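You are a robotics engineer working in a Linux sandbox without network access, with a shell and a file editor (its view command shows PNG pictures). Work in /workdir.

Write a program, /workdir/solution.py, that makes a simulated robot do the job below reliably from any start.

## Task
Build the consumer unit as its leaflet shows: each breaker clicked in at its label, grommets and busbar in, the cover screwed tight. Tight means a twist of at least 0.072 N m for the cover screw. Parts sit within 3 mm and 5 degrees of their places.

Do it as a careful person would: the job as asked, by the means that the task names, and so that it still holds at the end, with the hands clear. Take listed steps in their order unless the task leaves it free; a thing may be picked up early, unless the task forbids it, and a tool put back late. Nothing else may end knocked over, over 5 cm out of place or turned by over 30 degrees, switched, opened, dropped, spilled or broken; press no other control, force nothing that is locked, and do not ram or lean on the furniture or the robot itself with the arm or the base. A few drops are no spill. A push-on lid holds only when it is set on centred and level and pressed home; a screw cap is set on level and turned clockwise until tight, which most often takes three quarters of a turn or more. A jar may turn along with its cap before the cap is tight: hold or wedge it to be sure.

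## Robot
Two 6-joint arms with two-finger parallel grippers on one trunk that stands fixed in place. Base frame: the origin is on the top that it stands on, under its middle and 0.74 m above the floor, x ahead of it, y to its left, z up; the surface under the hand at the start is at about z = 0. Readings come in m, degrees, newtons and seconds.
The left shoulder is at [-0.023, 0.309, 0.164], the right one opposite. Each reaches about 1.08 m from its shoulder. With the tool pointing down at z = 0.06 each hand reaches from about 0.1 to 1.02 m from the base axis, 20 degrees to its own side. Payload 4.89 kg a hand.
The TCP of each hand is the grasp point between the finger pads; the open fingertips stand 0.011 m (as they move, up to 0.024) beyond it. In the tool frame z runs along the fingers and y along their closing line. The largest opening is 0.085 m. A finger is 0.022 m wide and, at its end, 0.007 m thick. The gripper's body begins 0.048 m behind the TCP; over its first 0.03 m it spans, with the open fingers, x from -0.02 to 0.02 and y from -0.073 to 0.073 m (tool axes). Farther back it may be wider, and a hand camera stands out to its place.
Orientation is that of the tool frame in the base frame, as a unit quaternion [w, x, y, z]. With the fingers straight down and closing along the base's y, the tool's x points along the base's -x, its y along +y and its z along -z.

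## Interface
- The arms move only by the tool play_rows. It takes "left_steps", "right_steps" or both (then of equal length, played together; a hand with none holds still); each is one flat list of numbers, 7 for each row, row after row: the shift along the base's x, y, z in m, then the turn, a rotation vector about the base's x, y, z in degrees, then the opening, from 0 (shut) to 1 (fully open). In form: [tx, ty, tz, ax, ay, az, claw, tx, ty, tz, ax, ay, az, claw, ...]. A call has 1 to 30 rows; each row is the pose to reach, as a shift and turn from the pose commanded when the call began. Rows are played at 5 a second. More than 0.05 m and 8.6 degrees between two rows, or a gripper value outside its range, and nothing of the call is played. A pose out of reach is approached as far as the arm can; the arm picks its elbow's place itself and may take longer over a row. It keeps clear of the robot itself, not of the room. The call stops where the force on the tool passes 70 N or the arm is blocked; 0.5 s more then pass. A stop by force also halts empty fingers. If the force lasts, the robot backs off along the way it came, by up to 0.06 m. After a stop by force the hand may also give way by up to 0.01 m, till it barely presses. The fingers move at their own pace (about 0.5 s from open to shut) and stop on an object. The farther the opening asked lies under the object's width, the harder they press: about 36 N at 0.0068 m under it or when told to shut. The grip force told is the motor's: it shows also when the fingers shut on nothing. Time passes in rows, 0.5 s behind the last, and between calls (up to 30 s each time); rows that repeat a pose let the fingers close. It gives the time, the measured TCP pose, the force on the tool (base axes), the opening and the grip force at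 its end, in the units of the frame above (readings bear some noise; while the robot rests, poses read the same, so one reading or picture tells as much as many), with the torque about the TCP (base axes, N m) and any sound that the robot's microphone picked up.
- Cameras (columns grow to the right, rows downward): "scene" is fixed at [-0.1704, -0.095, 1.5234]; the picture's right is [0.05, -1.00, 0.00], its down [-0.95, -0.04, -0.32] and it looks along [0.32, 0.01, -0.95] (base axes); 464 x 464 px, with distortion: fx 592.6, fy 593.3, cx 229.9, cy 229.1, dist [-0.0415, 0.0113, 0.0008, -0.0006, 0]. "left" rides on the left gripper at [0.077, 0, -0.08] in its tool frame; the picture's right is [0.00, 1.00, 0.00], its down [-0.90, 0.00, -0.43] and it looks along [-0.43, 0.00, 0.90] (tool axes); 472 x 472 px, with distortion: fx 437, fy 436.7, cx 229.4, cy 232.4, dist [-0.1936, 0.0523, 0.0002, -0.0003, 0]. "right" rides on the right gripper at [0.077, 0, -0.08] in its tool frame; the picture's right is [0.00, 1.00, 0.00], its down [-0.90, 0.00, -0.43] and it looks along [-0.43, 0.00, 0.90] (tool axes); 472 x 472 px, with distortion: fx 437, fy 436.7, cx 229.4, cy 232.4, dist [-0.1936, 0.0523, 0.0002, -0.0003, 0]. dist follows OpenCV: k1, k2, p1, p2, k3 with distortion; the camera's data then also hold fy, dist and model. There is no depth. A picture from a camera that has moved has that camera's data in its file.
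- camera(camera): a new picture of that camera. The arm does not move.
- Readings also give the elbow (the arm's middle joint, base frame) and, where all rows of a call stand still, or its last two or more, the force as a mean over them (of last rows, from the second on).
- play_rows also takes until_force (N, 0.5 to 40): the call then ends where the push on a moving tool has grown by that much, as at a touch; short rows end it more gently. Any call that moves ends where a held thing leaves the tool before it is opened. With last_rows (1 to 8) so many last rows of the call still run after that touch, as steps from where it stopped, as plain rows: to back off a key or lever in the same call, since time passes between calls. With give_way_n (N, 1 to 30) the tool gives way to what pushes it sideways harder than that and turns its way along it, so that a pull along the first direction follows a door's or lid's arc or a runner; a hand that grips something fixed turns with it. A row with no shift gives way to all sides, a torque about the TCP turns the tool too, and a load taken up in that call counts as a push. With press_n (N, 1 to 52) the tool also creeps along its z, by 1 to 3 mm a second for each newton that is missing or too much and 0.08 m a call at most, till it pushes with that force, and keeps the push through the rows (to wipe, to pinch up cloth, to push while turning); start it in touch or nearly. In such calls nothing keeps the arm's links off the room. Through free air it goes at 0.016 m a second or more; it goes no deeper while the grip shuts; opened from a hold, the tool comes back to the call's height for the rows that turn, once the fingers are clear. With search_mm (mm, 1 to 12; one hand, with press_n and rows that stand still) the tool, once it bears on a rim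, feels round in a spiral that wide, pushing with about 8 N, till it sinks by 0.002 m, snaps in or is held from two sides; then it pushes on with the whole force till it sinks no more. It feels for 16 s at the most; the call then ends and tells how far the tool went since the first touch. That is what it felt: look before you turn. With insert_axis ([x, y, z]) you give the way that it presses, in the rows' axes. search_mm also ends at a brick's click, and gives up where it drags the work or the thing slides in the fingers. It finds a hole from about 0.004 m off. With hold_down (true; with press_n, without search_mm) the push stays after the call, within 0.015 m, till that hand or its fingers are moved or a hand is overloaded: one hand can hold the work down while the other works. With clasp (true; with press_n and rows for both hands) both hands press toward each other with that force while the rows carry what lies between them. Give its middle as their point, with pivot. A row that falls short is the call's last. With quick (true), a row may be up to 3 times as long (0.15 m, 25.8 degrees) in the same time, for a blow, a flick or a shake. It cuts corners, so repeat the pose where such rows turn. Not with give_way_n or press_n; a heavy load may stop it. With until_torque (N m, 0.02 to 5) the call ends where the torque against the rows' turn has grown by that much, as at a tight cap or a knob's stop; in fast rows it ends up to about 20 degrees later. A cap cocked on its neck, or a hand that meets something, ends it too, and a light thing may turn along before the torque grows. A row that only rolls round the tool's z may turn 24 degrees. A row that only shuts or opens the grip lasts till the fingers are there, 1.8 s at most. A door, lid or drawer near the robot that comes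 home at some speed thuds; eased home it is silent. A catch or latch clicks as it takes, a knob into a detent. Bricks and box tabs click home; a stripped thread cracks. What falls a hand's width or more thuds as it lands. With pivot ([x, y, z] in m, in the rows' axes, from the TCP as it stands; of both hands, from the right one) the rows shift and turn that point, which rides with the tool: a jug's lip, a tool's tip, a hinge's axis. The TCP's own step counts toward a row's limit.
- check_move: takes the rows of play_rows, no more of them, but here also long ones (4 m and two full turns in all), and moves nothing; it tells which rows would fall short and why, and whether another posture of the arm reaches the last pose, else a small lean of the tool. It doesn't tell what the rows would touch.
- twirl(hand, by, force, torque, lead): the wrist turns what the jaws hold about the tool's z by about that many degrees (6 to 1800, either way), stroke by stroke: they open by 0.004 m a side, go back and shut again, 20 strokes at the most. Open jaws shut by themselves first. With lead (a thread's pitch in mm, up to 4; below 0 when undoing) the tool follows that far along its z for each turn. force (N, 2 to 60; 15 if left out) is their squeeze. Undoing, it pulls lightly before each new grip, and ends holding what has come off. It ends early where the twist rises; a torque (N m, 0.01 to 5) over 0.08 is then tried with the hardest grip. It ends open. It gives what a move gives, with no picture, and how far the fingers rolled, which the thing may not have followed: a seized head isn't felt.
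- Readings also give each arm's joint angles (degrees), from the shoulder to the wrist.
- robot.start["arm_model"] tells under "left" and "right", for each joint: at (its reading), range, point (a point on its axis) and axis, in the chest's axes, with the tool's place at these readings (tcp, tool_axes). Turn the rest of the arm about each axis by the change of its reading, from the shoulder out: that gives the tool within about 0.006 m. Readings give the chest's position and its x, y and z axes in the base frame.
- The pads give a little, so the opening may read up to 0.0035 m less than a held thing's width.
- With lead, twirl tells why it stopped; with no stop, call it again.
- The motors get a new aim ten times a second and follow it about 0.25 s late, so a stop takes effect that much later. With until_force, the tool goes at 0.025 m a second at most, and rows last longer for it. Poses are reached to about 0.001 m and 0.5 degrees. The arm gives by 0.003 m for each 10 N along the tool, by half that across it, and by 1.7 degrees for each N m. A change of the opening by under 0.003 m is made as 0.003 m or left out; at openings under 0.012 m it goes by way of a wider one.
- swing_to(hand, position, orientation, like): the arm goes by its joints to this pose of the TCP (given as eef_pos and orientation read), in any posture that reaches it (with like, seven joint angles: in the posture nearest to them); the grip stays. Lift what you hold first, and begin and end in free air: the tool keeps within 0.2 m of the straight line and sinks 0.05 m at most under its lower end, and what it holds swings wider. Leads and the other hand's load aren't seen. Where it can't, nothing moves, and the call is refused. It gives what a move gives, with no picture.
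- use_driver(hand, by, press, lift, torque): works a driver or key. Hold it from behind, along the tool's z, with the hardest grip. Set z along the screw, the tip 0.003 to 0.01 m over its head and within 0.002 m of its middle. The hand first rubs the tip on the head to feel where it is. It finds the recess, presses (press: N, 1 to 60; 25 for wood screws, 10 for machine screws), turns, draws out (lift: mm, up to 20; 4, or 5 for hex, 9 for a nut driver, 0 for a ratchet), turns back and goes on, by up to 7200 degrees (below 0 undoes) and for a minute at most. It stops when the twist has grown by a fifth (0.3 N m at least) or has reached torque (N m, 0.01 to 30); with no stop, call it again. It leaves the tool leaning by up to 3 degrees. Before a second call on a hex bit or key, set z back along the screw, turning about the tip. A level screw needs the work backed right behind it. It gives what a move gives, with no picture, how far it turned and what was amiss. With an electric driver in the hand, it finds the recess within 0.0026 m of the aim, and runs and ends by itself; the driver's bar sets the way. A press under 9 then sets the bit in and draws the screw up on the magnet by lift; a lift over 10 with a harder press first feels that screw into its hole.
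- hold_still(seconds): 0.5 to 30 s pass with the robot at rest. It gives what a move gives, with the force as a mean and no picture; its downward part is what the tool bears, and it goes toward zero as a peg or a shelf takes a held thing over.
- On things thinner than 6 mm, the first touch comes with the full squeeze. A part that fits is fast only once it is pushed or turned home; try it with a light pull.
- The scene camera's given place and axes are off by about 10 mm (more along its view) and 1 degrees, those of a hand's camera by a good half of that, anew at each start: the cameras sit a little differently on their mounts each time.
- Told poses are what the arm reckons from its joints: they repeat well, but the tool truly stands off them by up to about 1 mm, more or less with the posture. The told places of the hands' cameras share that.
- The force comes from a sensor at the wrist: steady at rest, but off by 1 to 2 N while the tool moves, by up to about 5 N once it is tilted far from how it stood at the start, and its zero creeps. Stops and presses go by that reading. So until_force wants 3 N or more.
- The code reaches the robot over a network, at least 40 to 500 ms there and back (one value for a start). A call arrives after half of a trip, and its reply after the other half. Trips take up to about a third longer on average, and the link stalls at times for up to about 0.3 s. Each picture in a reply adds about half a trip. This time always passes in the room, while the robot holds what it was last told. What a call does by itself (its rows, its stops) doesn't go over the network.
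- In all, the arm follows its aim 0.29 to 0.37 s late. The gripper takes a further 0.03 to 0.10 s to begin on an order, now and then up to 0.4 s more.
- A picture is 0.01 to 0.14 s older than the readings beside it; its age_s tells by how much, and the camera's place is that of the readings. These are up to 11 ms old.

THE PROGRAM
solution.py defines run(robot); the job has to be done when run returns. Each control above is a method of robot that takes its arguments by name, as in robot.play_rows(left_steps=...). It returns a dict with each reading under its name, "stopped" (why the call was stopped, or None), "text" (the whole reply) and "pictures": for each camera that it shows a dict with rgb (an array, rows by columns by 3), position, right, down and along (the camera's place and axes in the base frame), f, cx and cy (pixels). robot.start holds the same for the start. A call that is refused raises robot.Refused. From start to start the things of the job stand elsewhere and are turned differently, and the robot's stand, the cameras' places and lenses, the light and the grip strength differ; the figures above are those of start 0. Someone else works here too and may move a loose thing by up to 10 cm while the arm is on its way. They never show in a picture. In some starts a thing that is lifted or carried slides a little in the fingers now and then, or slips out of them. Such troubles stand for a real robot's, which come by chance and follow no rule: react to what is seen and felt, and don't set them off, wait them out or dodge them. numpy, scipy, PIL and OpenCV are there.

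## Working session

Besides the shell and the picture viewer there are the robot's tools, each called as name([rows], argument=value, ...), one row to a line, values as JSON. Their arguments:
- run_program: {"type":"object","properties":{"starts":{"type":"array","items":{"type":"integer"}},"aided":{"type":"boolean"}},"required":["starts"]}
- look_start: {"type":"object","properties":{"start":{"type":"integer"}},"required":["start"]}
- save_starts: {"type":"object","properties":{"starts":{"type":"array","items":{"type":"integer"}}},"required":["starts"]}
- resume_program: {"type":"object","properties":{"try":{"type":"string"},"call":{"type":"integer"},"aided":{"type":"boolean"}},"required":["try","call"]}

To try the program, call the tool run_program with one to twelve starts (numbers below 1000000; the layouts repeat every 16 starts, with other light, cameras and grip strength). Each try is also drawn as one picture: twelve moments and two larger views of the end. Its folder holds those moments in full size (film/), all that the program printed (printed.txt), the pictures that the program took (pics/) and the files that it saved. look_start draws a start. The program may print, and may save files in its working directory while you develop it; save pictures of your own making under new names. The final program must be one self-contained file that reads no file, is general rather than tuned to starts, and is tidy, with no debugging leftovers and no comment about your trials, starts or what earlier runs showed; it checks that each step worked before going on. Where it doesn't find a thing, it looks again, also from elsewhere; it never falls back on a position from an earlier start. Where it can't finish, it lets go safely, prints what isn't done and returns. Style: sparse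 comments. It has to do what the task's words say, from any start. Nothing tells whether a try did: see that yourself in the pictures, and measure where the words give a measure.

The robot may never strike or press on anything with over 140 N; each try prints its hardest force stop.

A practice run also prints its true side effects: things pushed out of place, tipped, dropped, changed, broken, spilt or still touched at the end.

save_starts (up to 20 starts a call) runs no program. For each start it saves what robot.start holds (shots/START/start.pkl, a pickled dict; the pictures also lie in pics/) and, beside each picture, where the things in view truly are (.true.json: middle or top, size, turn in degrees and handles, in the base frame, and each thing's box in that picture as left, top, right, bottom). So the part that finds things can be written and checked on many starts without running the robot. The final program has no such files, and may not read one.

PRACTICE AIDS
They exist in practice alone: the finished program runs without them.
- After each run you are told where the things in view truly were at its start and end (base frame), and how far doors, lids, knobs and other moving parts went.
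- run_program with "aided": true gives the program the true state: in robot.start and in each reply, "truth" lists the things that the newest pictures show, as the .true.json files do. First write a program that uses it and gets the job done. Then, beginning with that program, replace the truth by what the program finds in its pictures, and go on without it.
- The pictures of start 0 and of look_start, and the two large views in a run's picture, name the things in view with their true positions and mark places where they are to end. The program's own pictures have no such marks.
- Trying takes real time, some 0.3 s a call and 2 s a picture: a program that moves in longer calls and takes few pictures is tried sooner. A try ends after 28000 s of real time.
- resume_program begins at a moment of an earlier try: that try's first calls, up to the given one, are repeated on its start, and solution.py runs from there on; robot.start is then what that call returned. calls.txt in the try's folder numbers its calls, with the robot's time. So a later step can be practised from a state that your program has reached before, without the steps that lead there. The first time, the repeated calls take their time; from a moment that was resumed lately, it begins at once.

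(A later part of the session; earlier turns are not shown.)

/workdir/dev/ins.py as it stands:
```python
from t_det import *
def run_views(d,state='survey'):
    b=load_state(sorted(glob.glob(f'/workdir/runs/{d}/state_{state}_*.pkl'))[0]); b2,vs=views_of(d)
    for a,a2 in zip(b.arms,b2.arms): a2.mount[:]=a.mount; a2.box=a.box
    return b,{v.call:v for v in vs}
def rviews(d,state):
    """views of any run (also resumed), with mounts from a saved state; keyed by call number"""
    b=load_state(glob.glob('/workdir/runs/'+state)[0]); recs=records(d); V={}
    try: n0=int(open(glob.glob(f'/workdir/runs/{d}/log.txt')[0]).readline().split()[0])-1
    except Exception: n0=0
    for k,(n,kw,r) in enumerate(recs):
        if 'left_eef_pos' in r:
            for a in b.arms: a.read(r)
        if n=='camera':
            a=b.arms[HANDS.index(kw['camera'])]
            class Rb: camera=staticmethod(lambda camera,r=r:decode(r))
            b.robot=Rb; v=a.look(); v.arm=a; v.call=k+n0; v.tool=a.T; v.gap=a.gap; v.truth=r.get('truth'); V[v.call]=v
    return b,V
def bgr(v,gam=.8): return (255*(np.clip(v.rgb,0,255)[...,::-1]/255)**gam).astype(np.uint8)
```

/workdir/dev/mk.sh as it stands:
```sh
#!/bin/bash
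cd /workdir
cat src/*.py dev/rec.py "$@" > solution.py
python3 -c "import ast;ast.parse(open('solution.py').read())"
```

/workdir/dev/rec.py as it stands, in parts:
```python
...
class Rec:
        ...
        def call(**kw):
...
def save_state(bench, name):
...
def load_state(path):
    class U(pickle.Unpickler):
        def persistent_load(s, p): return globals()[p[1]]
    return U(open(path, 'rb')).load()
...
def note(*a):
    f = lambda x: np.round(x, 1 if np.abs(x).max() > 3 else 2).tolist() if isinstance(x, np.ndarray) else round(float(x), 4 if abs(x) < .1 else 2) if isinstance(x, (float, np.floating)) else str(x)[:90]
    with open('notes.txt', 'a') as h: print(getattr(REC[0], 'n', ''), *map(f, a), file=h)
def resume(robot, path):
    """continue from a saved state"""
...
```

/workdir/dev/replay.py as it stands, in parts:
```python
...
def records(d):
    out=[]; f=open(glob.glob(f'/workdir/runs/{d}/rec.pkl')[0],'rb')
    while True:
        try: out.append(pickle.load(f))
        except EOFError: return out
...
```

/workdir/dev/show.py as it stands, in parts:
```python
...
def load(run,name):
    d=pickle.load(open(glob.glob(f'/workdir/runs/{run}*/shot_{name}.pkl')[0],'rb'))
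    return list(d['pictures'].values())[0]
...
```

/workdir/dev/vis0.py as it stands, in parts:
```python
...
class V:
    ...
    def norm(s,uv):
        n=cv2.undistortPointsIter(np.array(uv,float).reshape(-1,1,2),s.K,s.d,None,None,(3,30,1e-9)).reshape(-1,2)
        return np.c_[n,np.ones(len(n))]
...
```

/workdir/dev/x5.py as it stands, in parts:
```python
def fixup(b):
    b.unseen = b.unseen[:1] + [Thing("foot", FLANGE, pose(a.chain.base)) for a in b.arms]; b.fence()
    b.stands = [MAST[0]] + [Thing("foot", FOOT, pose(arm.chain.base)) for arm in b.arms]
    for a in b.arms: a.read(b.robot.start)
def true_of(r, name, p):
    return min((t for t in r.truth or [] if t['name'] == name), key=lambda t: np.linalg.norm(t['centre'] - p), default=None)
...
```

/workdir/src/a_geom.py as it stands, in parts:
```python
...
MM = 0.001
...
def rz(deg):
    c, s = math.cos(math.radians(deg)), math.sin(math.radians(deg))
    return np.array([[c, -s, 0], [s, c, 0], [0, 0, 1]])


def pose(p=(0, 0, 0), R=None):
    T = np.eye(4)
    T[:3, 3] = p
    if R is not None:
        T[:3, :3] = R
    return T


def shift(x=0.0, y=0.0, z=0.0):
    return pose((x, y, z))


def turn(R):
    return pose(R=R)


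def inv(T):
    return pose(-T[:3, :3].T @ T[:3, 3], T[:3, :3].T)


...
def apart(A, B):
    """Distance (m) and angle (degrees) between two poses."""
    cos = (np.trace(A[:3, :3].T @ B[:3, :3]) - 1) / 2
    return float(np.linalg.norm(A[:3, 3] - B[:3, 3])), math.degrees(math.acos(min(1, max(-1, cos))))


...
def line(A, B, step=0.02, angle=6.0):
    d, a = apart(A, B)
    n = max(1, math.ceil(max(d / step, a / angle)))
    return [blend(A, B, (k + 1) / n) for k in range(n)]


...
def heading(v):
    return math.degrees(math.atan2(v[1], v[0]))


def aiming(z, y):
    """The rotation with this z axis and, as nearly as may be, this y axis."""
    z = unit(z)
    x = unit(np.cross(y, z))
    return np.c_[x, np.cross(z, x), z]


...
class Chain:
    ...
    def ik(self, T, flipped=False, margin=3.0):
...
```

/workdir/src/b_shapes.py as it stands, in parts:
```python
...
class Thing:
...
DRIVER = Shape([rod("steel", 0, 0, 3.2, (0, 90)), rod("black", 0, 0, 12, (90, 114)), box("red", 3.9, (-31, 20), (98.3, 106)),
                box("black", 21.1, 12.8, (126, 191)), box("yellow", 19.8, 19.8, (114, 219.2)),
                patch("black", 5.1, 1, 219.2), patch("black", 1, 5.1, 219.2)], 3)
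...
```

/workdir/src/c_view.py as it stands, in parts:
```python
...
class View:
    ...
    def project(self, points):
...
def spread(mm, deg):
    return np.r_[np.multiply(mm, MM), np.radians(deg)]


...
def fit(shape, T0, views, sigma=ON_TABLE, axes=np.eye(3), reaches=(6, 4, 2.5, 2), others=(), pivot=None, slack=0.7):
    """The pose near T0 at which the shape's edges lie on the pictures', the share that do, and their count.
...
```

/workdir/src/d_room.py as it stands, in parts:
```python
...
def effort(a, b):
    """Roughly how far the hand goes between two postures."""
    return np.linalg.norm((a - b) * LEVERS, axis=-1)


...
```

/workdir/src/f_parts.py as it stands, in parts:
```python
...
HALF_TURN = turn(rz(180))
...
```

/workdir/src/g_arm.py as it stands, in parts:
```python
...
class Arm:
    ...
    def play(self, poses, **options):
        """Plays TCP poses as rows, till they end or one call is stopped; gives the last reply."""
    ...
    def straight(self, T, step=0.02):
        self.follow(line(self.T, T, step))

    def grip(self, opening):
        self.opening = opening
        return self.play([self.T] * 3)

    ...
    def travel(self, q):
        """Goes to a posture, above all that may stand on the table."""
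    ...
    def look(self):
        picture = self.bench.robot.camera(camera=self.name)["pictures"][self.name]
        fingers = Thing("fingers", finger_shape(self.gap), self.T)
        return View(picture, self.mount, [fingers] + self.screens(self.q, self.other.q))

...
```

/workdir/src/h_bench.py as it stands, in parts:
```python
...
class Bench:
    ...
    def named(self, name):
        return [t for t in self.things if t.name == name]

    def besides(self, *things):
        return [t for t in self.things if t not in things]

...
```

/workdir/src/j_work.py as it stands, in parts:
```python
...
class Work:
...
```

resume_program(try="014_start12", call=349, aided=true)

```text
start 12: the program ran to its end; ended at 736 s after 9 calls; force stops 0; side effects: none; picture: runs/017_start12/film.png
truly, at the start (base frame, m): comb busbar middle [0.129, -0.042, 0.014], turned -33.0 degrees; cable grommet middle [0.097, 0.177, 0.015], turned -2.0 degrees; cable grommet middle [0.175, 0.155, 0.015], turned -164.0 degrees; cable grommet middle [0.101, 0.025, 0.015], turned -148.0 degrees; consumer unit cover middle [0.373, 0.295, 0.013], turned -108.0 degrees; main switch middle [0.359, -0.318, 0.041], turned -87.0 degrees; earth leakage breaker middle [0.15, -0.212, 0.018], turned 172.0 degrees; oven breaker middle [0.183, -0.326, 0.041], turned -97.0 degrees; hob breaker middle [0.369, -0.203, 0.041], turned -87.0 degrees; socket breaker middle [0.355, -0.419, 0.041], turned -91.0 degrees; fan breaker middle [0.253, -0.274, 0.041], turned -96.0 degrees; lighting breaker middle [0.422, -0.264, 0.041], turned -89.0 degrees; blanking piece middle [0.336, -0.382, 0.036], turned -89.0 degrees; cover screw middle [0.182, 0.401, 0.003], turned 50.0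 degrees; electric cross screwdriver middle [0.523, -0.306, 0.159], turned -94.0 degrees; way bar (green end pushed in: it drives in; red: o middle [0.519, -0.305, 0.108], slid to 0.005 (shut -0.005, open 0.005)
truly, at the end (base frame, m): cable grommet middle [0.429, 0.046, 0.067], turned 90.0 degrees; cable grommet middle [0.429, -0.075, 0.067], turned -90.0 degrees; cable grommet middle [0.429, -0.014, 0.067], turned -90.0 degrees; consumer unit cover middle [0.355, -0.015, 0.09], turned -90.0 degrees; main switch middle [0.355, 0.057, 0.058], turned -90.0 degrees; earth leakage breaker middle [0.355, 0.021, 0.058], turned -90.0 degrees; oven breaker middle [0.355, -0.006, 0.058], turned -90.0 degrees; hob breaker middle [0.355, -0.024, 0.058], turned -90.0 degrees; socket breaker middle [0.355, -0.042, 0.058], turned -90.0 degrees; fan breaker middle [0.355, -0.06, 0.058], turned -90.0 degrees; lighting breaker middle [0.355, -0.078, 0.058], turned -90.0 degrees; blanking piece middle [0.355, -0.096, 0.053], turned -90.0 degrees; cover screw middle [0.182, 0.401, 0.003], turned 50.0 degrees; cover screw middle [0.355, -0.119, 0.086], turned -74.0 degrees; consumer unit leaflet middle [0.603, 0.121, 0.133], turned -91.0 degrees
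truly, parts that move: way bar (green end pushed in: it drives in; red: o slides from -5 (shut) to 5 (open) mm: 5 at the start, 5 to 5 on the way, 5 at the end
```

```bash
cd /workdir; cat runs/017_start12/notes.txt; ls runs/017_start12/pics; python3 - <<'EOF'
import cv2,glob,numpy as np
fs=sorted(glob.glob('/workdir/runs/017_start12/pics/*right.png'))[-4:]
ims=[cv2.resize(cv2.imread(f)[150:400,110:360],None,fx=1.8,fy=1.8,interpolation=cv2.INTER_CUBIC) for f in fs]
cv2.imwrite('/workdir/v/a.png',np.hstack(ims))
EOF
```

```text
351 probe (0.2, 1.0) True [0.4, 1.3, -7.2] [0.0, 0.2, 0.1]
358 {'name': 'cover screw', 'centre': [0.355, -0.119, 0.086], 'size': [0.009, 0.009, 0.018], '
358 driver [0.52, -0.31, 0.01] -94.11 [0.53, -0.31, -0.0] [0.36, -0.01, 0.0]
395_right.json
395_right.png
398_right.json
398_right.png
400_right.json
400_right.png
402_right.json
402_right.png
404_right.json
404_right.png
```

View /workdir/v/a.png

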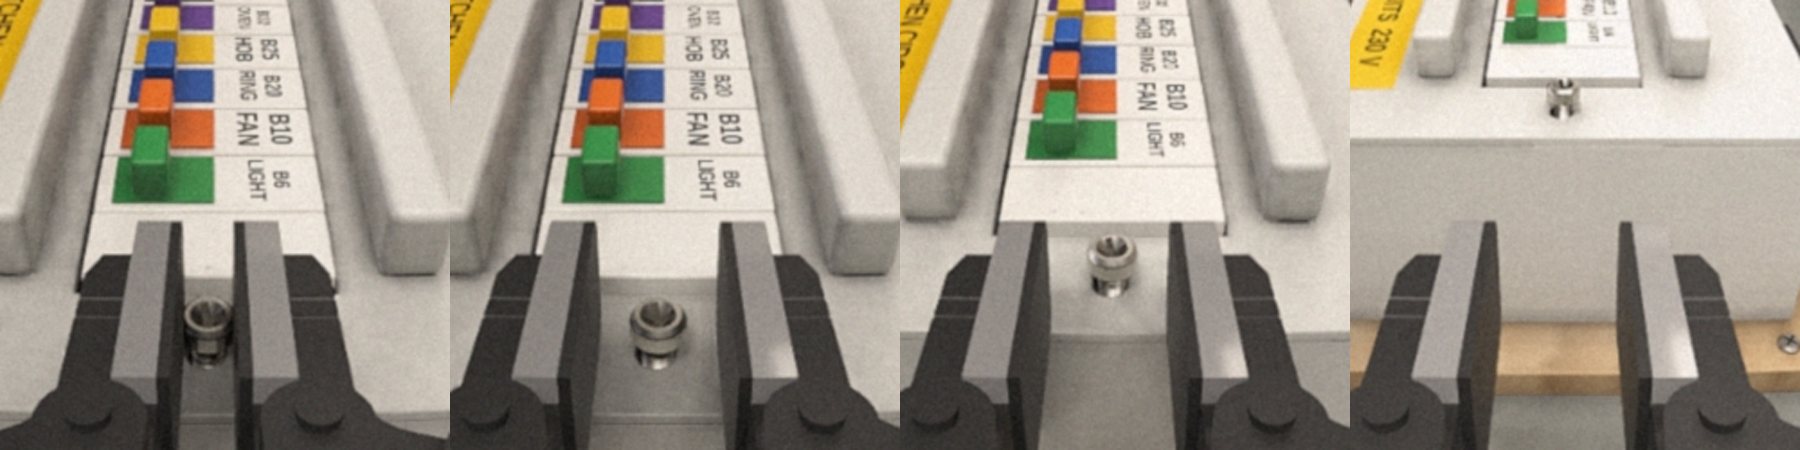

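```bash
cd /workdir; tail -n 2 runs/017_start12/calls.txt | cut -c1-200; ls runs/017_start12/*.pkl; cat > dev/e7.py <<'EOF'
def run(robot):
    r, b = resume(robot, '017_start12/state_screw_358.pkl'); fixup(b); w = Work(b)
    arm = b.arms[1]; d = b.named('driver')[0]; screw = b.things[-1]
    G = pose((0, 0, 0.177), aiming(-Z, -X)); G = G if (G[:3, 0] @ Y) > 0 else G @ HALF_TURN
    note('G', G[:3, :3])
    arm.opening = 0.07
    tool = d.T @ G
    arm.travel(arm.chain.ik(tool @ shift(z=-0.1))); v = arm.look()
    T, sc, c = fit(DRIVER, d.T, [v], spread((5, 5, 0.5), (0.3, 0.3, 5)), others=b.besides(d), slack=0); note('driver', sc, c, (T - d.T)[:3, 3] / MM, apart(T, d.T)[1], T[:3, 3] / MM, heading(T[:3, 0]))
    tool = T @ G
    reply = arm.play(line(arm.T, tool, 0.005) + [tool], until_force=6); note('down', reply['stopped'], (arm.T - tool)[:3, 3] / MM); arm.look()
    arm.grip(0); note('gap', arm.gap, arm.force); arm.load = Thing('load', DRIVER, inv(arm.T) @ T); b.things.remove(d); b.home = T
    arm.play(line(arm.T, shift(z=0.12) @ arm.T, 0.01), until_force=15); note('lifted', arm.force); arm.look()
    hole = arm.box @ shift(0.104, 0, 0.095)
    opts = []
    for yaw in range(0, 360, 15):
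        tool = hole @ shift(z=0.025) @ turn(rz(yaw)) @ inv(arm.load.T); q = arm.chain.ik(tool, margin=25)
        if q is not None: opts.append((effort(q, arm.q), yaw, q, tool))
    _, yaw, q, tool = min(opts, key=lambda o: o[0]); note('yaw', yaw, q)
    arm.travel(q); arm.look(); arm.straight(shift(z=-0.019) @ tool); arm.look()
    b.tool = tool; save_state(b, 'over')
    reply = arm.call('use_driver', hand=arm.name, by=3600, press=10, torque=0.1)
    print(reply['text'][-600:]); note(arm.T[:3, 3] / MM, (arm.T @ arm.load.T)[:3, 3] / MM, arm.force); arm.look()
    arm.straight(tool); arm.look(); note(true_of(r, 'cover screw', hole[:3, 3]))
    save_state(b, 'driven')
EOF
dev/mk.sh dev/x5.py dev/e7.py
```

```text
357 735.5 s play_rows
358 735.6 s camera
runs/017_start12/rec.pkl
runs/017_start12/state_screw_358.pkl
```

resume_program(try="017_start12", call=358, aided=true)

```text
start 12: the program crashed; ended at 736 s after 0 calls; force stops 0; side effects: none; picture: runs/018_start12/film.png
truly, at the start (base frame, m): comb busbar middle [0.129, -0.042, 0.014], turned -33.0 degrees; cable grommet middle [0.097, 0.177, 0.015], turned -2.0 degrees; cable grommet middle [0.175, 0.155, 0.015], turned -164.0 degrees; cable grommet middle [0.101, 0.025, 0.015], turned -148.0 degrees; consumer unit cover middle [0.373, 0.295, 0.013], turned -108.0 degrees; main switch middle [0.359, -0.318, 0.041], turned -87.0 degrees; earth leakage breaker middle [0.15, -0.212, 0.018], turned 172.0 degrees; oven breaker middle [0.183, -0.326, 0.041], turned -97.0 degrees; hob breaker middle [0.369, -0.203, 0.041], turned -87.0 degrees; socket breaker middle [0.355, -0.419, 0.041], turned -91.0 degrees; fan breaker middle [0.253, -0.274, 0.041], turned -96.0 degrees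; lighting breaker middle [0.422, -0.264, 0.041], turned -89.0 degrees; blanking piece middle [0.336, -0.382, 0.036], turned -89.0 degrees; cover screw middle [0.182, 0.401, 0.003], turned 50.0 degrees; electric cross screwdriver middle [0.523, -0.306, 0.159], turned -94.0 degrees; way bar (green end pushed in: it drives in; red: o middle [0.519, -0.305, 0.108], slid to 0.005 (shut -0.005, open 0.005)
truly, at the end (base frame, m): cable grommet middle [0.429, 0.046, 0.067], turned 90.0 degrees; cable grommet middle [0.429, -0.075, 0.067], turned -90.0 degrees; cable grommet middle [0.429, -0.014, 0.067], turned -90.0 degrees; consumer unit cover middle [0.355, -0.015, 0.09], turned -90.0 degrees; main switch middle [0.355, 0.057, 0.058], turned -90.0 degrees; earth leakage breaker middle [0.355, 0.021, 0.058], turned -90.0 degrees; oven breaker middle [0.355, -0.006, 0.058], turned -90.0 degrees; hob breaker middle [0.355, -0.024, 0.058], turned -90.0 degrees; socket breaker middle [0.355, -0.042, 0.058], turned -90.0 degrees; fan breaker middle [0.355, -0.06, 0.058], turned -90.0 degrees; lighting breaker middle [0.355, -0.078, 0.058], turned -90.0 degrees; blanking piece middle [0.355, -0.096, 0.053], turned -90.0 degrees; cover screw middle [0.182, 0.401, 0.003], turned 50.0 degrees; cover screw middle [0.355, -0.119, 0.086], turned -74.0 degrees; consumer unit leaflet middle [0.603, 0.121, 0.133], turned -91.0 degrees
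truly, parts that move: way bar (green end pushed in: it drives in; red: o slides from -5 (shut) to 5 (open) mm: 5 at the start, 5 to 5 on the way, 5 at the end
Traceback (most recent call last):
  File "solution.py", line 1591, in run
    arm.travel(arm.chain.ik(tool @ shift(z=-0.1))); v = arm.look()
    ~~~~~~~~~~^^^^^^^^^^^^^^^^^^^^^^^^^^^^^^^^^^^^
  File "solution.py", line 1131, in travel
    way = route(self.space(gap, self.load, floor=self.bench.floor, other=self.other.q), self.q, q)
  File "solution.py", line 690, in route
    ends = [(q, np.minimum(space.gaps(q) - 0.001, WAY_MARGINS)) for q in (start, goal)]
                           ~~~~~~~~~~^^^
  File "solution.py", line 668, in gaps
    T, upper, fore, wrist = arm_balls(self.chain, q)
                            ~~~~~~~~~^^^^^^^^^^^^^^^
  File "solution.py", line 641, in arm_balls
    T, side, shoulder, elbow, wrist, out = chain.frames(q)
                                           ~~~~~~~~~~~~^^^
  File "solution.py", line 123, in frames
    R1 = rz(-q[0])
             ~^^^
TypeError: 'NoneType' object is not subscriptable
```

```bash
cd /workdir; cat dev/t_det.py | head -30; python3 - <<'EOF'
import sys; sys.path.insert(0,'dev')
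from ins import *
b=load_state('runs/017_start12/state_screw_358.pkl')
print(b.arms[1].chain.limits)
import json
for s in range(16):
    fs=glob.glob(f'shots/{s}/pics/*scene.true.json')
    if not fs: continue
    t=json.load(open(fs[0])); t=t if isinstance(t,list) else t.get('things',t)
    for x in t:
        if 'screwdriver' in x['name'] or 'way bar' in x['name']: print(s,{k:v for k,v in x.items() if k not in('box',)}) if s==0 else print(s,x['name'][:8],x.get('centre'),x.get('turn'),x.get('slid',''),end=' | ')
    print()
EOF
```

```text
from replay import *
import json
def truth(s):
    seen={}
    for f in glob.glob(f'/workdir/shots/{s}/pics/*.true.json'):
        for t in json.load(open(f))['things']: seen[(t['name'],tuple(t.get('centre',[])))]=t
    return [t for t in seen.values() if 'centre' in t and 'way bar' not in t['name'] and 'shaft' not in t['name']]
def setup(s):
    b,vs=views_of(f'00[78]_start{s}')
    for a,(m,T) in zip(b.arms,pickle.load(open(f'/workdir/dev/cal_{s}.pkl','rb'))): a.mount[:]=m; a.box=T
    return b,vs
def resting(shape,R,lift=0.0):
    return pose((0,0,lift-(shape.corners@R[2]).min()),R)
if __name__=='__main__':
  for s in map(int,sys.argv[1:]):
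    b,vs=setup(s); t=time.time(); y0=b.arms[0].box[1,3]
    S=Survey(vs,(-0.06,y0-0.58),(0.7,y0+0.58)); tr=truth(s)
    B1,B2=breaker_shape(1,None),breaker_shape(2,None); I=np.eye(3)
    for name,sh,rest,n in [('leaf',LEAFLET,pose((0,0,.005),rx(55)),3),('cover',COVER,shift(z=.006),3),('rack',RACK,pose(),3),('holder',HOLDER,pose(),3),('block',BLOCK,pose(),3),
        ('B1',B1,pose(),10),('B2',B2,pose(),4),('B2ly',B2,resting(B2,ry(90)),4),('grom',GROMMET,pose(),8),('bus',BUSBAR,pose(),4),('busly',BUSBAR,resting(BUSBAR,rx(90)),4)]:
        t=time.time(); f=S.sweep(sh,rest,n); t1=time.time()-t; o=[]
        for sc,T in f:
            T,s2,c=fit(sh,T,vs,reaches=(5,3,2,2)); m=carry(T,sh.centre); k=min(tr,key=lambda q:np.linalg.norm(q['centre']-m)); d=np.linalg.norm(k['centre']-m)
            o.append(f"{sc:.2f}/{s2:.2f} "+(f"{k['name'][:6]}{d*1000:.0f}" if d<0.012 else f"({m[0]:.2f},{m[1]:.2f})"))
        print(s,name,'%.1f %.1f'%(t1,time.time()-t-t1),' | '.join(o),flush=True)
[[-170.  170.]
 [ -95.  112.]
 [   2.  164.]
 [ -66.  273.]
 [-170.  170.]
 [-175.  175.]]
0 {'name': 'electric cross screwdriver', 'centre': [0.492, -0.271, 0.159], 'size': [0.042, 0.042, 0.134], 'yaw': -72.0, 'tilt': 0, 'foot_top_z': [0.092, 0.226]}
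0 {'name': 'way bar (green end pushed in: it drives in; red: o', 'centre': [0.488, -0.273, 0.108], 'moves': 'slides', 'axis': [-0.95, -0.31, -0.01], 'now': 0.005, 'shut_open': [-0.005, 0.005]}

1 electric [0.482, -0.302, 0.159] None  | 1 way bar  [0.478, -0.302, 0.108] None  | 
2 electric [0.504, -0.285, 0.159] None  | 2 way bar  [0.5, -0.283, 0.108] None  | 
3 electric [0.532, -0.26, 0.159] None  | 3 way bar  [0.528, -0.262, 0.108] None  | 
4 electric [0.502, -0.294, 0.159] None  | 4 way bar  [0.498, -0.294, 0.108] None  | 4 electric [0.503, -0.293, 0.055] None  | 
5 electric [0.522, -0.266, 0.159] None  | 5 way bar  [0.518, -0.266, 0.108] None  | 
6 electric [0.531, -0.278, 0.159] None  | 6 way bar  [0.526, -0.278, 0.108] None  | 6 electric [0.532, -0.278, 0.055] None  | 
7 electric [0.482, -0.281, 0.159] None  | 7 way bar  [0.478, -0.28, 0.108] None  | 
8 electric [0.515, -0.219, 0.159] None  | 8 way bar  [0.51, -0.219, 0.108] None  | 
9 electric [0.508, -0.23, 0.159] None  | 9 way bar  [0.503, -0.231, 0.108] None  | 
10 electric [0.482, -0.29, 0.159] None  | 10 way bar  [0.478, -0.291, 0.108] None  | 10 electric [0.483, -0.29, 0.055] None  | 
11 electric [0.491, -0.283, 0.159] None  | 11 way bar  [0.487, -0.282, 0.108] None  | 11 electric [0.492, -0.283, 0.055] None  | 
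12 electric [0.523, -0.306, 0.159] None  | 12 way bar  [0.519, -0.305, 0.108] None  | 
13 electric [0.49, -0.275, 0.159] None  | 13 way bar  [0.486, -0.273, 0.108] None  | 

15 electric [0.517, -0.307, 0.159] None  | 15 way bar  [0.513, -0.305, 0.108] None  | 
```

```bash
cd /workdir; sed -i 's/G = G if (G\[:3, 0\] @ Y) > 0 else G @ HALF_TURN/G = G/' dev/e7.py; dev/mk.sh dev/x5.py dev/e7.py
```

```text
(no output)
```

resume_program(try="017_start12", call=358, aided=true)

```text
start 12: the program crashed; ended at 758 s after 12 calls; force stops 0; side effects: cu block power is still touched; picture: runs/019_start12/film.png
truly, at the start (base frame, m): comb busbar middle [0.129, -0.042, 0.014], turned -33.0 degrees; cable grommet middle [0.097, 0.177, 0.015], turned -2.0 degrees; cable grommet middle [0.175, 0.155, 0.015], turned -164.0 degrees; cable grommet middle [0.101, 0.025, 0.015], turned -148.0 degrees; consumer unit cover middle [0.373, 0.295, 0.013], turned -108.0 degrees; main switch middle [0.359, -0.318, 0.041], turned -87.0 degrees; earth leakage breaker middle [0.15, -0.212, 0.018], turned 172.0 degrees; oven breaker middle [0.183, -0.326, 0.041], turned -97.0 degrees; hob breaker middle [0.369, -0.203, 0.041], turned -87.0 degrees; socket breaker middle [0.355, -0.419, 0.041], turned -91.0 degrees; fan breaker middle [0.253, -0.274, 0.041], turned -96.0 degrees; lighting breaker middle [0.422, -0.264, 0.041], turned -89.0 degrees; blanking piece middle [0.336, -0.382, 0.036], turned -89.0 degrees; cover screw middle [0.182, 0.401, 0.003], turned 50.0 degrees; electric cross screwdriver middle [0.523, -0.306, 0.159], turned -94.0 degrees; way bar (green end pushed in: it drives in; red: o middle [0.519, -0.305, 0.108], slid to 0.005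 (shut -0.005, open 0.005)
truly, at the end (base frame, m): consumer unit cover middle [0.355, -0.015, 0.09], turned -90.0 degrees; main switch middle [0.355, 0.057, 0.058], turned -90.0 degrees; earth leakage breaker middle [0.355, 0.021, 0.058], turned -90.0 degrees; oven breaker middle [0.355, -0.006, 0.058], turned -90.0 degrees; hob breaker middle [0.355, -0.024, 0.058], turned -90.0 degrees; socket breaker middle [0.355, -0.042, 0.058], turned -90.0 degrees; fan breaker middle [0.355, -0.06, 0.058], turned -90.0 degrees; lighting breaker middle [0.355, -0.078, 0.058], turned -90.0 degrees; blanking piece middle [0.355, -0.096, 0.053], turned -90.0 degrees; cover screw middle [0.182, 0.401, 0.003], turned 50.0 degrees; electric cross screwdriver middle [0.354, -0.119, 0.255], turned -59.0 degrees; way bar (green end pushed in: it drives in; red: o middle [0.35, -0.122, 0.204], slid to 0.005 (shut -0.005, open 0.005); tool block middle [0.524, -0.306, 0.035], turned -94.0 degrees; consumer unit leaflet middle [0.603, 0.121, 0.133], turned -91.0 degrees
truly, parts that move: way bar (green end pushed in: it drives in; red: o slides from -5 (shut) to 5 (open) mm: 5 at the start, 5 to 5 on the way, 5 at the end
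Traceback (most recent call last):
  File "solution.py", line 1605, in run
    reply = arm.call('use_driver', hand=arm.name, by=3600, press=10, torque=0.1)
  File "solution.py", line 1085, in call
    reply = getattr(self.bench.robot, tool)(**arguments)
  File "solution.py", line 1532, in call
    try: reply = getattr(s.r, name)(**kw)
                 ~~~~~~~~~~~~~~~~~~^^^^^^
Refused: null is not a number from 0 to 20
```

```bash
cd /workdir; cat runs/019_start12/notes.txt; ls runs/019_start12/*.pkl; python3 - <<'EOF'
import cv2,glob,numpy as np
fs=sorted(glob.glob('/workdir/runs/019_start12/pics/*right.png'))[-5:]
ims=[cv2.imread(f) for f in [fs[0],fs[1],fs[3],fs[4]]]
cv2.imwrite('/workdir/v/a.png',np.hstack(ims))
EOF
```

```text
358 G [[0.0, -1.0, -0.0], [-1.0, 0.0, -0.0], [0.0, 0.0, -1.0]]
360 driver 0.58 136.0 [-0.33, -0.24, -0.34] 0.35 [524.4, -305.7, 5.2] -94.43
361 down None [0.09, 0.12, -0.4]
363 gap 0.0531 [0.3, 0.2, 0.6]
364 lifted [0.6, 0.5, -3.4]
365 yaw 30 [27.1, -12.3, 108.2, 95.9, 90.1, -2.8]
runs/019_start12/rec.pkl
runs/019_start12/state_over_369.pkl
```

View /workdir/v/a.png

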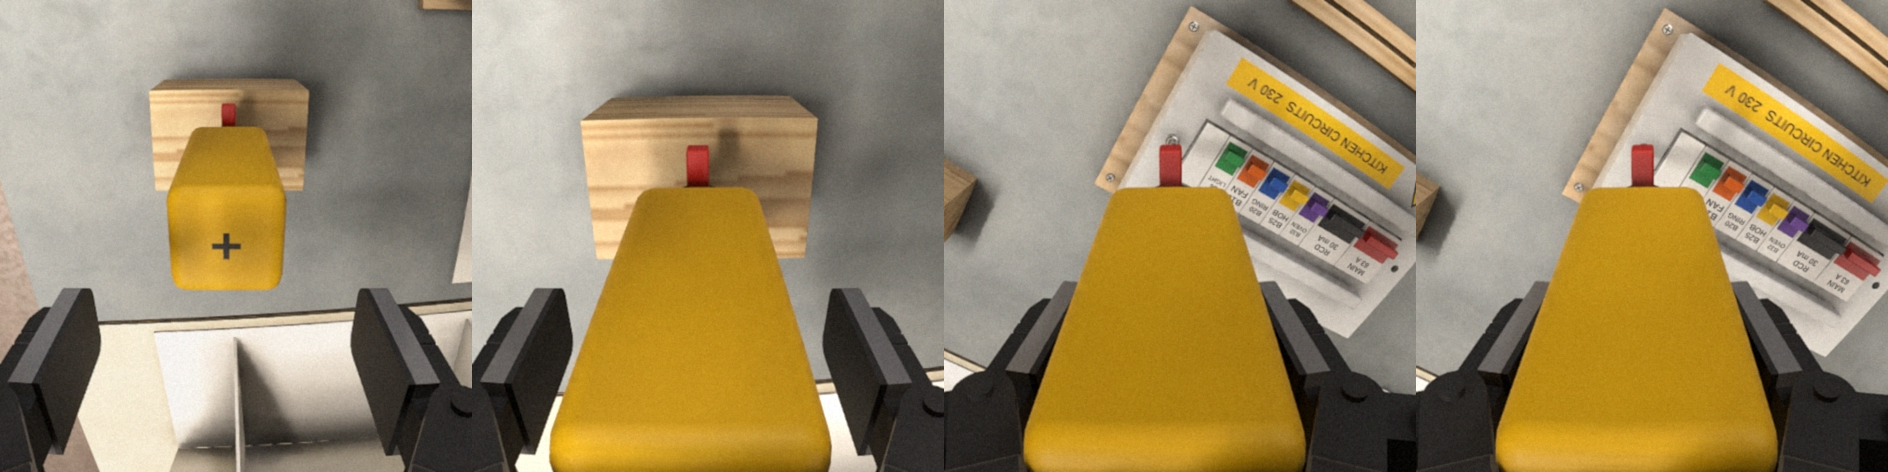

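```bash
cd /workdir; cat > dev/e8.py <<'EOF'
def run(robot):
    r, b = resume(robot, '019_start12/state_over_369.pkl'); fixup(b); w = Work(b)
    arm = b.arms[1]; tool = b.tool; hole = arm.box @ shift(0.104, 0, 0.095)
    note(arm.T[:3, 3] / MM, (arm.T @ arm.load.T)[:3, 3] / MM, arm.force)
    reply = arm.call('use_driver', hand=arm.name, by=3600, press=10, torque=0.1, lift=4)
    print(reply['text'].split('chest axes')[-1][-600:], {k: v for k, v in reply.items() if not k.startswith(('left', 'right', 'text', 'truth', 'chest'))}); note(arm.T[:3, 3] / MM, (arm.T @ arm.load.T)[:3, 3] / MM, arm.force, arm.gap); arm.look()
    arm.straight(tool); arm.look(); note(true_of(r, 'cover screw', hole[:3, 3]))
    save_state(b, 'driven')
EOF
dev/mk.sh dev/x5.py dev/e8.py
```

```text
(no output)
```

resume_program(try="019_start12", call=369, aided=true)

```text
start 12: the program ran to its end; ended at 788 s after 4 calls; force stops 0; side effects: cu block power is still touched; picture: runs/020_start12/film.png
truly, at the start (base frame, m): comb busbar middle [0.129, -0.042, 0.014], turned -33.0 degrees; cable grommet middle [0.097, 0.177, 0.015], turned -2.0 degrees; cable grommet middle [0.175, 0.155, 0.015], turned -164.0 degrees; cable grommet middle [0.101, 0.025, 0.015], turned -148.0 degrees; consumer unit cover middle [0.373, 0.295, 0.013], turned -108.0 degrees; main switch middle [0.359, -0.318, 0.041], turned -87.0 degrees; earth leakage breaker middle [0.15, -0.212, 0.018], turned 172.0 degrees; oven breaker middle [0.183, -0.326, 0.041], turned -97.0 degrees; hob breaker middle [0.369, -0.203, 0.041], turned -87.0 degrees; socket breaker middle [0.355, -0.419, 0.041], turned -91.0 degrees; fan breaker middle [0.253, -0.274, 0.041], turned -96.0 degrees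; lighting breaker middle [0.422, -0.264, 0.041], turned -89.0 degrees; blanking piece middle [0.336, -0.382, 0.036], turned -89.0 degrees; cover screw middle [0.182, 0.401, 0.003], turned 50.0 degrees; electric cross screwdriver middle [0.523, -0.306, 0.159], turned -94.0 degrees; way bar (green end pushed in: it drives in; red: o middle [0.519, -0.305, 0.108], slid to 0.005 (shut -0.005, open 0.005)
truly, at the end (base frame, m): consumer unit cover middle [0.355, -0.015, 0.09], turned -90.0 degrees; main switch middle [0.355, 0.057, 0.058], turned -90.0 degrees; earth leakage breaker middle [0.355, 0.021, 0.058], turned -90.0 degrees; oven breaker middle [0.355, -0.006, 0.058], turned -90.0 degrees; hob breaker middle [0.355, -0.024, 0.058], turned -90.0 degrees; socket breaker middle [0.355, -0.042, 0.058], turned -90.0 degrees; fan breaker middle [0.355, -0.06, 0.058], turned -90.0 degrees; lighting breaker middle [0.355, -0.078, 0.058], turned -90.0 degrees; blanking piece middle [0.355, -0.096, 0.053], turned -90.0 degrees; cover screw middle [0.182, 0.401, 0.003], turned 50.0 degrees; cover screw middle [0.355, -0.119, 0.081], turned 173.0 degrees; electric cross screwdriver middle [0.354, -0.119, 0.275], turned -60.0 degrees; way bar (green end pushed in: it drives in; red: o middle [0.35, -0.122, 0.224], slid to 0.005 (shut -0.005, open 0.005); tool block middle [0.524, -0.306, 0.035], turned -94.0 degrees; consumer unit leaflet middle [0.603, 0.121, 0.133], turned -91.0 degrees
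truly, parts that move: way bar (green end pushed in: it drives in; red: o slides from -5 (shut) to 5 (open) mm: 5 at the start, 5 to 5 on the way, 5 at the end
: [[1.0, 0.0, -0.0001], [0.0, 1.0, 0.0], [0.0001, 0.0, 1.0]]
heard: click
turned: 0.0
stopped: the twist has grown {'stopped': 'the twist has grown', 'clock': 786.1, 'heard': 'click', 'turned': 0.0, 'pictures': {}}
```

```bash
cd /workdir; cat runs/020_start12/notes.txt; python3 - <<'EOF'
import sys; sys.path.insert(0,'dev')
from ins import *
seen={}
for d in ['020_start12','017_start12','010_start12']:
  for n,kw,r in records(d):
    for t in r.get('truth') or []:
        if any(k in t['name'] for k in ('cover','busbar','grommet','consumer unit b','main')) and 'centre' in t:
            k=(t['name'],t.get('foot_top_z') and tuple(t['foot_top_z']),tuple(t['size']))
            if k not in seen and t.get('tilt',0)<1: seen[k]=1; print(d,{a:b for a,b in t.items() if a not in('box','handles')})
EOF
```

```text
369 [355.3, -119.0, 277.6] [354.5, -118.3, 100.7] [0.7, 0.7, -3.0]
370 [354.8, -117.8, 263.1] [354.9, -119.0, 86.2] [0.8, 0.7, -5.8] 0.0531
373 {'name': 'cover screw', 'centre': [0.355, -0.119, 0.081], 'size': [0.009, 0.009, 0.018], '
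020_start12 {'name': 'consumer unit cover', 'centre': [0.355, -0.015, 0.09], 'size': [0.232, 0.15, 0.025], 'yaw': -90.0, 'tilt': 0, 'foot_top_z': [0.077, 0.102]}
020_start12 {'name': 'main switch', 'centre': [0.355, 0.057, 0.058], 'size': [0.036, 0.082, 0.081], 'yaw': -90.0, 'tilt': 0, 'foot_top_z': [0.017, 0.098]}
020_start12 {'name': 'cover screw', 'centre': [0.355, -0.119, 0.081], 'size': [0.009, 0.009, 0.018], 'yaw': 173.0, 'tilt': 0, 'foot_top_z': [0.072, 0.09]}
017_start12 {'name': 'cable grommet', 'centre': [0.429, 0.046, 0.067], 'size': [0.034, 0.009, 0.031], 'yaw': 90.0, 'tilt': 0, 'foot_top_z': [0.052, 0.083]}
017_start12 {'name': 'cover screw', 'centre': [0.355, -0.119, 0.086], 'size': [0.009, 0.009, 0.018], 'yaw': -75.0, 'tilt': 0, 'foot_top_z': [0.077, 0.095]}
010_start12 {'name': 'comb busbar', 'centre': [0.129, -0.042, 0.014], 'size': [0.106, 0.009, 0.027], 'yaw': -33.0, 'tilt': 0, 'foot_top_z': [0.0, 0.027]}
010_start12 {'name': 'cable grommet', 'centre': [0.097, 0.177, 0.015], 'size': [0.034, 0.009, 0.031], 'yaw': -2.0, 'tilt': 0, 'foot_top_z': [0.0, 0.031]}
010_start12 {'name': 'consumer unit cover', 'centre': [0.373, 0.295, 0.013], 'size': [0.232, 0.15, 0.025], 'yaw': -108.0, 'tilt': 0, 'foot_top_z': [0.0, 0.025]}
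010_start12 {'name': 'main switch', 'centre': [0.359, -0.318, 0.041], 'size': [0.036, 0.082, 0.081], 'yaw': -87.0, 'tilt': 0, 'foot_top_z': [0.0, 0.081]}
010_start12 {'name': 'cable grommet', 'centre': [0.097, 0.177, 0.128], 'size': [0.034, 0.009, 0.031], 'yaw': -2.0, 'tilt': 0, 'foot_top_z': [0.112, 0.143]}
010_start12 {'name': 'cable grommet', 'centre': [0.31, 0.12, 0.128], 'size': [0.034, 0.009, 0.031], 'yaw': -166.0, 'tilt': 0, 'foot_top_z': [0.113, 0.144]}
010_start12 {'name': 'cable grommet', 'centre': [0.12, 0.063, 0.127], 'size': [0.034, 0.009, 0.031], 'yaw': -117.0, 'tilt': 0, 'foot_top_z': [0.111, 0.142]}
010_start12 {'name': 'cable grommet', 'centre': [0.12, 0.064, 0.024], 'size': [0.034, 0.009, 0.031], 'yaw': -117.0, 'tilt': 0, 'foot_top_z': [0.009, 0.04]}
010_start12 {'name': 'cable grommet', 'centre': [0.429, -0.074, 0.126], 'size': [0.034, 0.009, 0.031], 'yaw': -90.0, 'tilt': 0, 'foot_top_z': [0.111, 0.141]}
010_start12 {'name': 'main switch', 'centre': [0.359, -0.317, 0.153], 'size': [0.036, 0.082, 0.081], 'yaw': -87.0, 'tilt': 0, 'foot_top_z': [0.112, 0.194]}
010_start12 {'name': 'main switch', 'centre': [0.355, 0.056, 0.152], 'size': [0.036, 0.082, 0.081], 'yaw': -90.0, 'tilt': 0, 'foot_top_z': [0.111, 0.192]}
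010_start12 {'name': 'main switch', 'centre': [0.355, 0.055, 0.07], 'size': [0.036, 0.082, 0.081], 'yaw': -90.0, 'tilt': 0, 'foot_top_z': [0.029, 0.111]}
010_start12 {'name': 'main switch', 'centre': [0.355, 0.057, 0.066], 'size': [0.036, 0.082, 0.081], 'yaw': -90.0, 'tilt': 0, 'foot_top_z': [0.025, 0.106]}
010_start12 {'name': 'main switch', 'centre': [0.355, 0.057, 0.059], 'size': [0.036, 0.082, 0.081], 'yaw': -90.0, 'tilt': 0, 'foot_top_z': [0.018, 0.099]}
010_start12 {'name': 'comb busbar', 'centre': [0.128, -0.041, 0.127], 'size': [0.106, 0.009, 0.027], 'yaw': -33.0, 'tilt': 0, 'foot_top_z': [0.113, 0.14]}
010_start12 {'name': 'comb busbar', 'centre': [0.32, -0.033, 0.08], 'size': [0.106, 0.009, 0.027], 'yaw': 90.0, 'tilt': 0, 'foot_top_z': [0.067, 0.094]}
010_start12 {'name': 'comb busbar', 'centre': [0.32, -0.033, 0.068], 'size': [0.106, 0.009, 0.027], 'yaw': 90.0, 'tilt': 0, 'foot_top_z': [0.055, 0.082]}
010_start12 {'name': 'consumer unit cover', 'centre': [0.373, 0.295, 0.119], 'size': [0.232, 0.15, 0.025], 'yaw': -108.0, 'tilt': 0, 'foot_top_z': [0.107, 0.132]}
010_start12 {'name': 'consumer unit cover', 'centre': [0.356, -0.016, 0.119], 'size': [0.232, 0.15, 0.025], 'yaw': -89.0, 'tilt': 0, 'foot_top_z': [0.106, 0.132]}
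010_start12 {'name': 'consumer unit cover', 'centre': [0.354, -0.015, 0.102], 'size': [0.232, 0.15, 0.025], 'yaw': -90.0, 'tilt': 0, 'foot_top_z': [0.088, 0.115]}
010_start12 {'name': 'consumer unit cover', 'centre': [0.354, -0.015, 0.095], 'size': [0.232, 0.15, 0.025], 'yaw': -90.0, 'tilt': 0, 'foot_top_z': [0.082, 0.107]}
```

View /workdir/runs/020_start12/film.png

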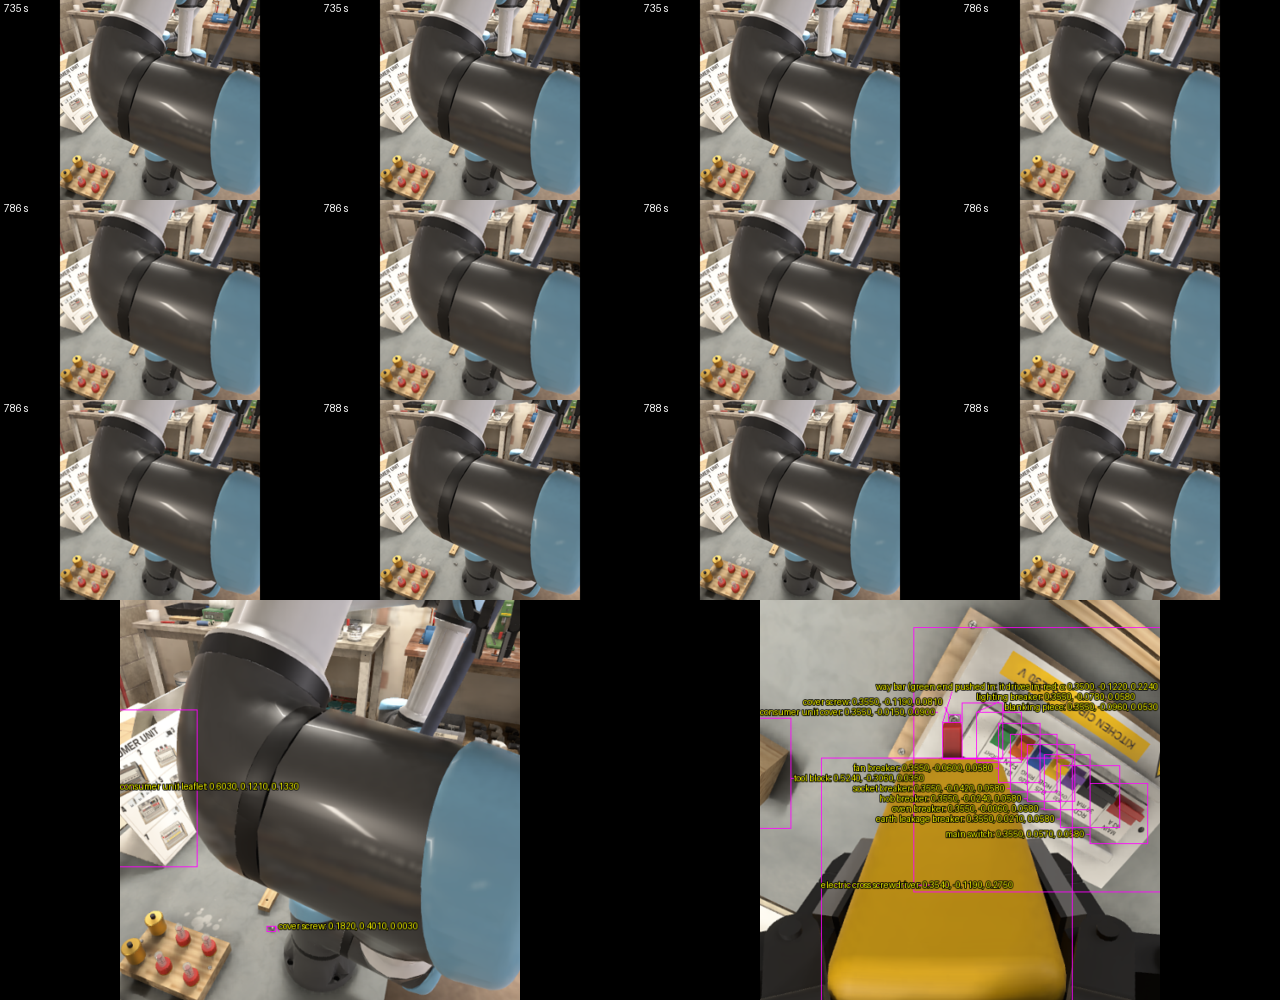

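```bash
cd /workdir; ls runs | tr '\n' ' '; for d in runs/0{09,10,11}_start0; do [ -f $d/log.txt ] && { echo $d; grep -n -i "block\|stopped" $d/log.txt | tail -n 2 | cut -c1-420; }; done; python3 - <<'EOF'
import sys; sys.path.insert(0,'dev')
from ins import *
import os
for d in sorted(glob.glob('runs/0[01]*_start0')):
    if not os.path.exists(d+'/rec.pkl'): continue
    R=records(d[5:])
    for k,(n,kw,r) in enumerate(R):
        if r.get('stopped') and 'block' in r['stopped']:
            print(d,k,r['stopped'])
            for j in range(k-3,min(k+2,len(R))): print(j,R[j][0],R[j][2].get('right_joint angles'),R[j][2].get('right_eef_pos'),R[j][2].get('right_ft_force'))
EOF
```

```text
002_start5 003_start0 004_start0 005_start0 006_start2 007_start0 007_start14 007_start2 007_start9 008_start1 008_start10 008_start11 008_start12 008_start13 008_start15 008_start3 008_start4 008_start5 008_start6 008_start7 008_start8 009_start12 009_start2 010_start0 010_start12 010_start2 011_start10 012_start16 012_start20 012_start22 012_start24 012_start26 012_start29 013_start12 014_start12 015_start12 016_start12 017_start12 018_start12 019_start12 020_start12 runs/010_start0
96:96 239.5 play_rows left 19 {'until_force': 5} [0.4282, -0.0698, 0.1223] [0.0, 0.3, 1.3] 0.0087 stopped in row 5 (left hand): the force on the tool changed by as much as was asked; the commanded pose now lies on the row's line, as far along as the tool got
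108:108 268.1 play_rows right 4 {} [0.411, -0.4277, 0.1176] [-0.9, -0.3, -1.5] 0.0621 hardest press of base, trunk or arm so far: 81 N | stops so far: 1 | stopped in row 3 (right hand): the arm was blocked (upper arm on something outside); the commanded pose is now the measured one
runs/010_start0 108 stopped in row 3 (right hand): the arm was blocked (upper arm on something outside); the commanded pose is now the measured one
105 play_rows [100.3, -24.8, 0.0, 69.8, 44.8, 90.3, 0.2] [-0.1059, -0.2488, 0.5848] [-0.1, -0.5, -0.1]
106 play_rows [-45.7, -35.9, 0.0, 156.0, 136.3, 64.3, -57.2] [0.4031, -0.4293, 0.1297] [0.1, 0.0, -0.2]
107 camera None None None
108 play_rows [-43.7, -30.5, 0.0, 156.8, 143.1, 64.8, -55.3] [0.411, -0.4277, 0.1176] [-0.9, -0.3, -1.5]
```

```bash
cd /workdir; cat dev/t_sfit.py; cat > dev/t_s1.py <<'EOF'
from ins import *
D=[]
for s in (16,20,22,24,26,29):
    d=f'012_start{s}'; b,V=run_views(d); n0=int(glob.glob(f'/workdir/runs/{d}/state_survey_*.pkl')[0].split('_')[-1][:-4])
    tr={}
    for n,kw,r in records(d):
        for t in r.get('truth') or []:
            if t['name']=='cover screw': tr[tuple(t['centre'])]=t
    specks=[np.array(list(map(float,l.split()[3:6]))) for l in open(f'/workdir/runs/{d}/notes.txt')]
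    calls=[int(l.split()[0]) for l in open(f'/workdir/runs/{d}/notes.txt')]
    for c0,c,p in zip([n0]+calls,calls,specks):
        vs=[v for k,v in V.items() if c0<k<=c]; p=min(b.specks,key=lambda q:np.linalg.norm(q-p))
        t=min(tr.values(),key=lambda t:np.linalg.norm(t['centre']-p)); t=t if np.linalg.norm(t['centre']-p)<.012 else None
        D.append((s,p,t,vs,b.things))
if __name__=='__main__':
    ims=[]
    for s,p,t,vs,_ in D:
        if t is None: continue
        print(s,p.round(4),t['centre'],t['yaw'],t['tilt'],t['size'],t['foot_top_z'])
        for v in vs:
            u=v.project(np.array(t['centre'])); k=5; ims.append(cv2.warpAffine(bgr(v,1),np.array([[k,0,130-u[0]*k],[0,k,130-u[1]*k]]),(260,260),flags=cv2.INTER_CUBIC))
    while len(ims)%6: ims.append(ims[0]*0)
    cv2.imwrite('/workdir/v/a.png',np.vstack([np.hstack(ims[i:i+6]) for i in range(0,len(ims),6)]))
EOF
cd dev; python3 t_s1.py
```

```text
from ins import *
def screws_truth(d):
    out={}
    for n,k,r in records(d):
        for t in r.get('truth') or []:
            if t['name']=='cover screw': out[tuple(t['centre'])]=t
    return list(out.values())
ims=[]
for s in map(int,sys.argv[2:]):
    d=f'012_start{s}'; b,V=run_views(d); tr=screws_truth(d); last=int(glob.glob(f'/workdir/runs/{d}/state_survey_*')[0].split('_')[-1][:-4])
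    for l in open(f'/workdir/runs/{d}/notes.txt'):
        n=int(l.split()[0]); vs=[v for c,v in V.items() if last<c<=n]; last=n
        p=min(b.specks,key=lambda q:np.linalg.norm(q-np.array(l.split()[3:],float))); t=time.time()
        F=[fit(SCREW,pose(p*[1,1,0],rz(a))@shift(0.003)@KINDS['screw'].rests[0],vs,spread((4,4,.3),(.3,.3,20)),reaches=(8,5,3,2,2),others=b.things,slack=0.5) for a in range(0,360,30)]
        F.sort(key=lambda f:-f[1]); T,sc,c=F[0]; second=next((f[1] for f in F if apart(f[0],T)[1]>20),0)
        k=min(tr,key=lambda q:np.linalg.norm(q['centre']-p)); e=(carry(T,SCREW.centre)-k['centre'])/MM
        print(s,np.round(p[:2],2),len(vs),f'{sc:.2f} {second:.2f} n{c:.0f}',*( (np.round(e,1),round(heading(T[:3,2])),k['yaw']) if np.abs(e).max()<20 else ()),'%.1f s'%(time.time()-t),flush=True)
        if np.abs(e).max()<20: ims+=[draw(v,[(SCREW,T)],size=200) for v in vs]
pickle.dump(ims,open(f'ims{sys.argv[1]}.pkl','wb'))
16 [0.13   0.2331 0.003 ] [0.131, 0.235, 0.003] 109.0 80 [0.009, 0.009, 0.018] [-0.004, 0.011]
16 [0.174  0.4691 0.003 ] [0.176, 0.471, 0.003] -19.0 80 [0.009, 0.009, 0.018] [-0.004, 0.011]
20 [0.192  0.3559 0.003 ] [0.193, 0.358, 0.004] 67.0 79 [0.009, 0.009, 0.018] [-0.003, 0.01]
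20 [0.126  0.2139 0.003 ] [0.129, 0.213, 0.003] 109.0 80 [0.009, 0.009, 0.018] [-0.004, 0.011]
22 [0.164  0.3969 0.003 ] [0.164, 0.397, 0.003] 156.0 80 [0.009, 0.009, 0.018] [-0.004, 0.011]
22 [0.084  0.2749 0.003 ] [0.087, 0.272, 0.003] -74.0 80 [0.009, 0.009, 0.018] [-0.004, 0.011]
24 [0.134  0.2918 0.003 ] [0.132, 0.289, 0.004] 148.0 79 [0.009, 0.009, 0.018] [-0.003, 0.01]
24 [0.174  0.2398 0.003 ] [0.175, 0.241, 0.004] 69.0 79 [0.009, 0.009, 0.018] [-0.003, 0.01]
26 [0.076  0.3205 0.003 ] [0.071, 0.319, 0.003] 160.0 80 [0.009, 0.009, 0.018] [-0.004, 0.011]
26 [0.16   0.3325 0.003 ] [0.158, 0.333, 0.004] 148.0 79 [0.009, 0.009, 0.018] [-0.003, 0.01]
29 [0.254  0.4475 0.003 ] [0.254, 0.447, 0.004] 133.0 79 [0.009, 0.009, 0.018] [-0.003, 0.01]
29 [0.094  0.2455 0.003 ] [0.093, 0.243, 0.004] -157.0 79 [0.009, 0.009, 0.018] [-0.003, 0.01]
```

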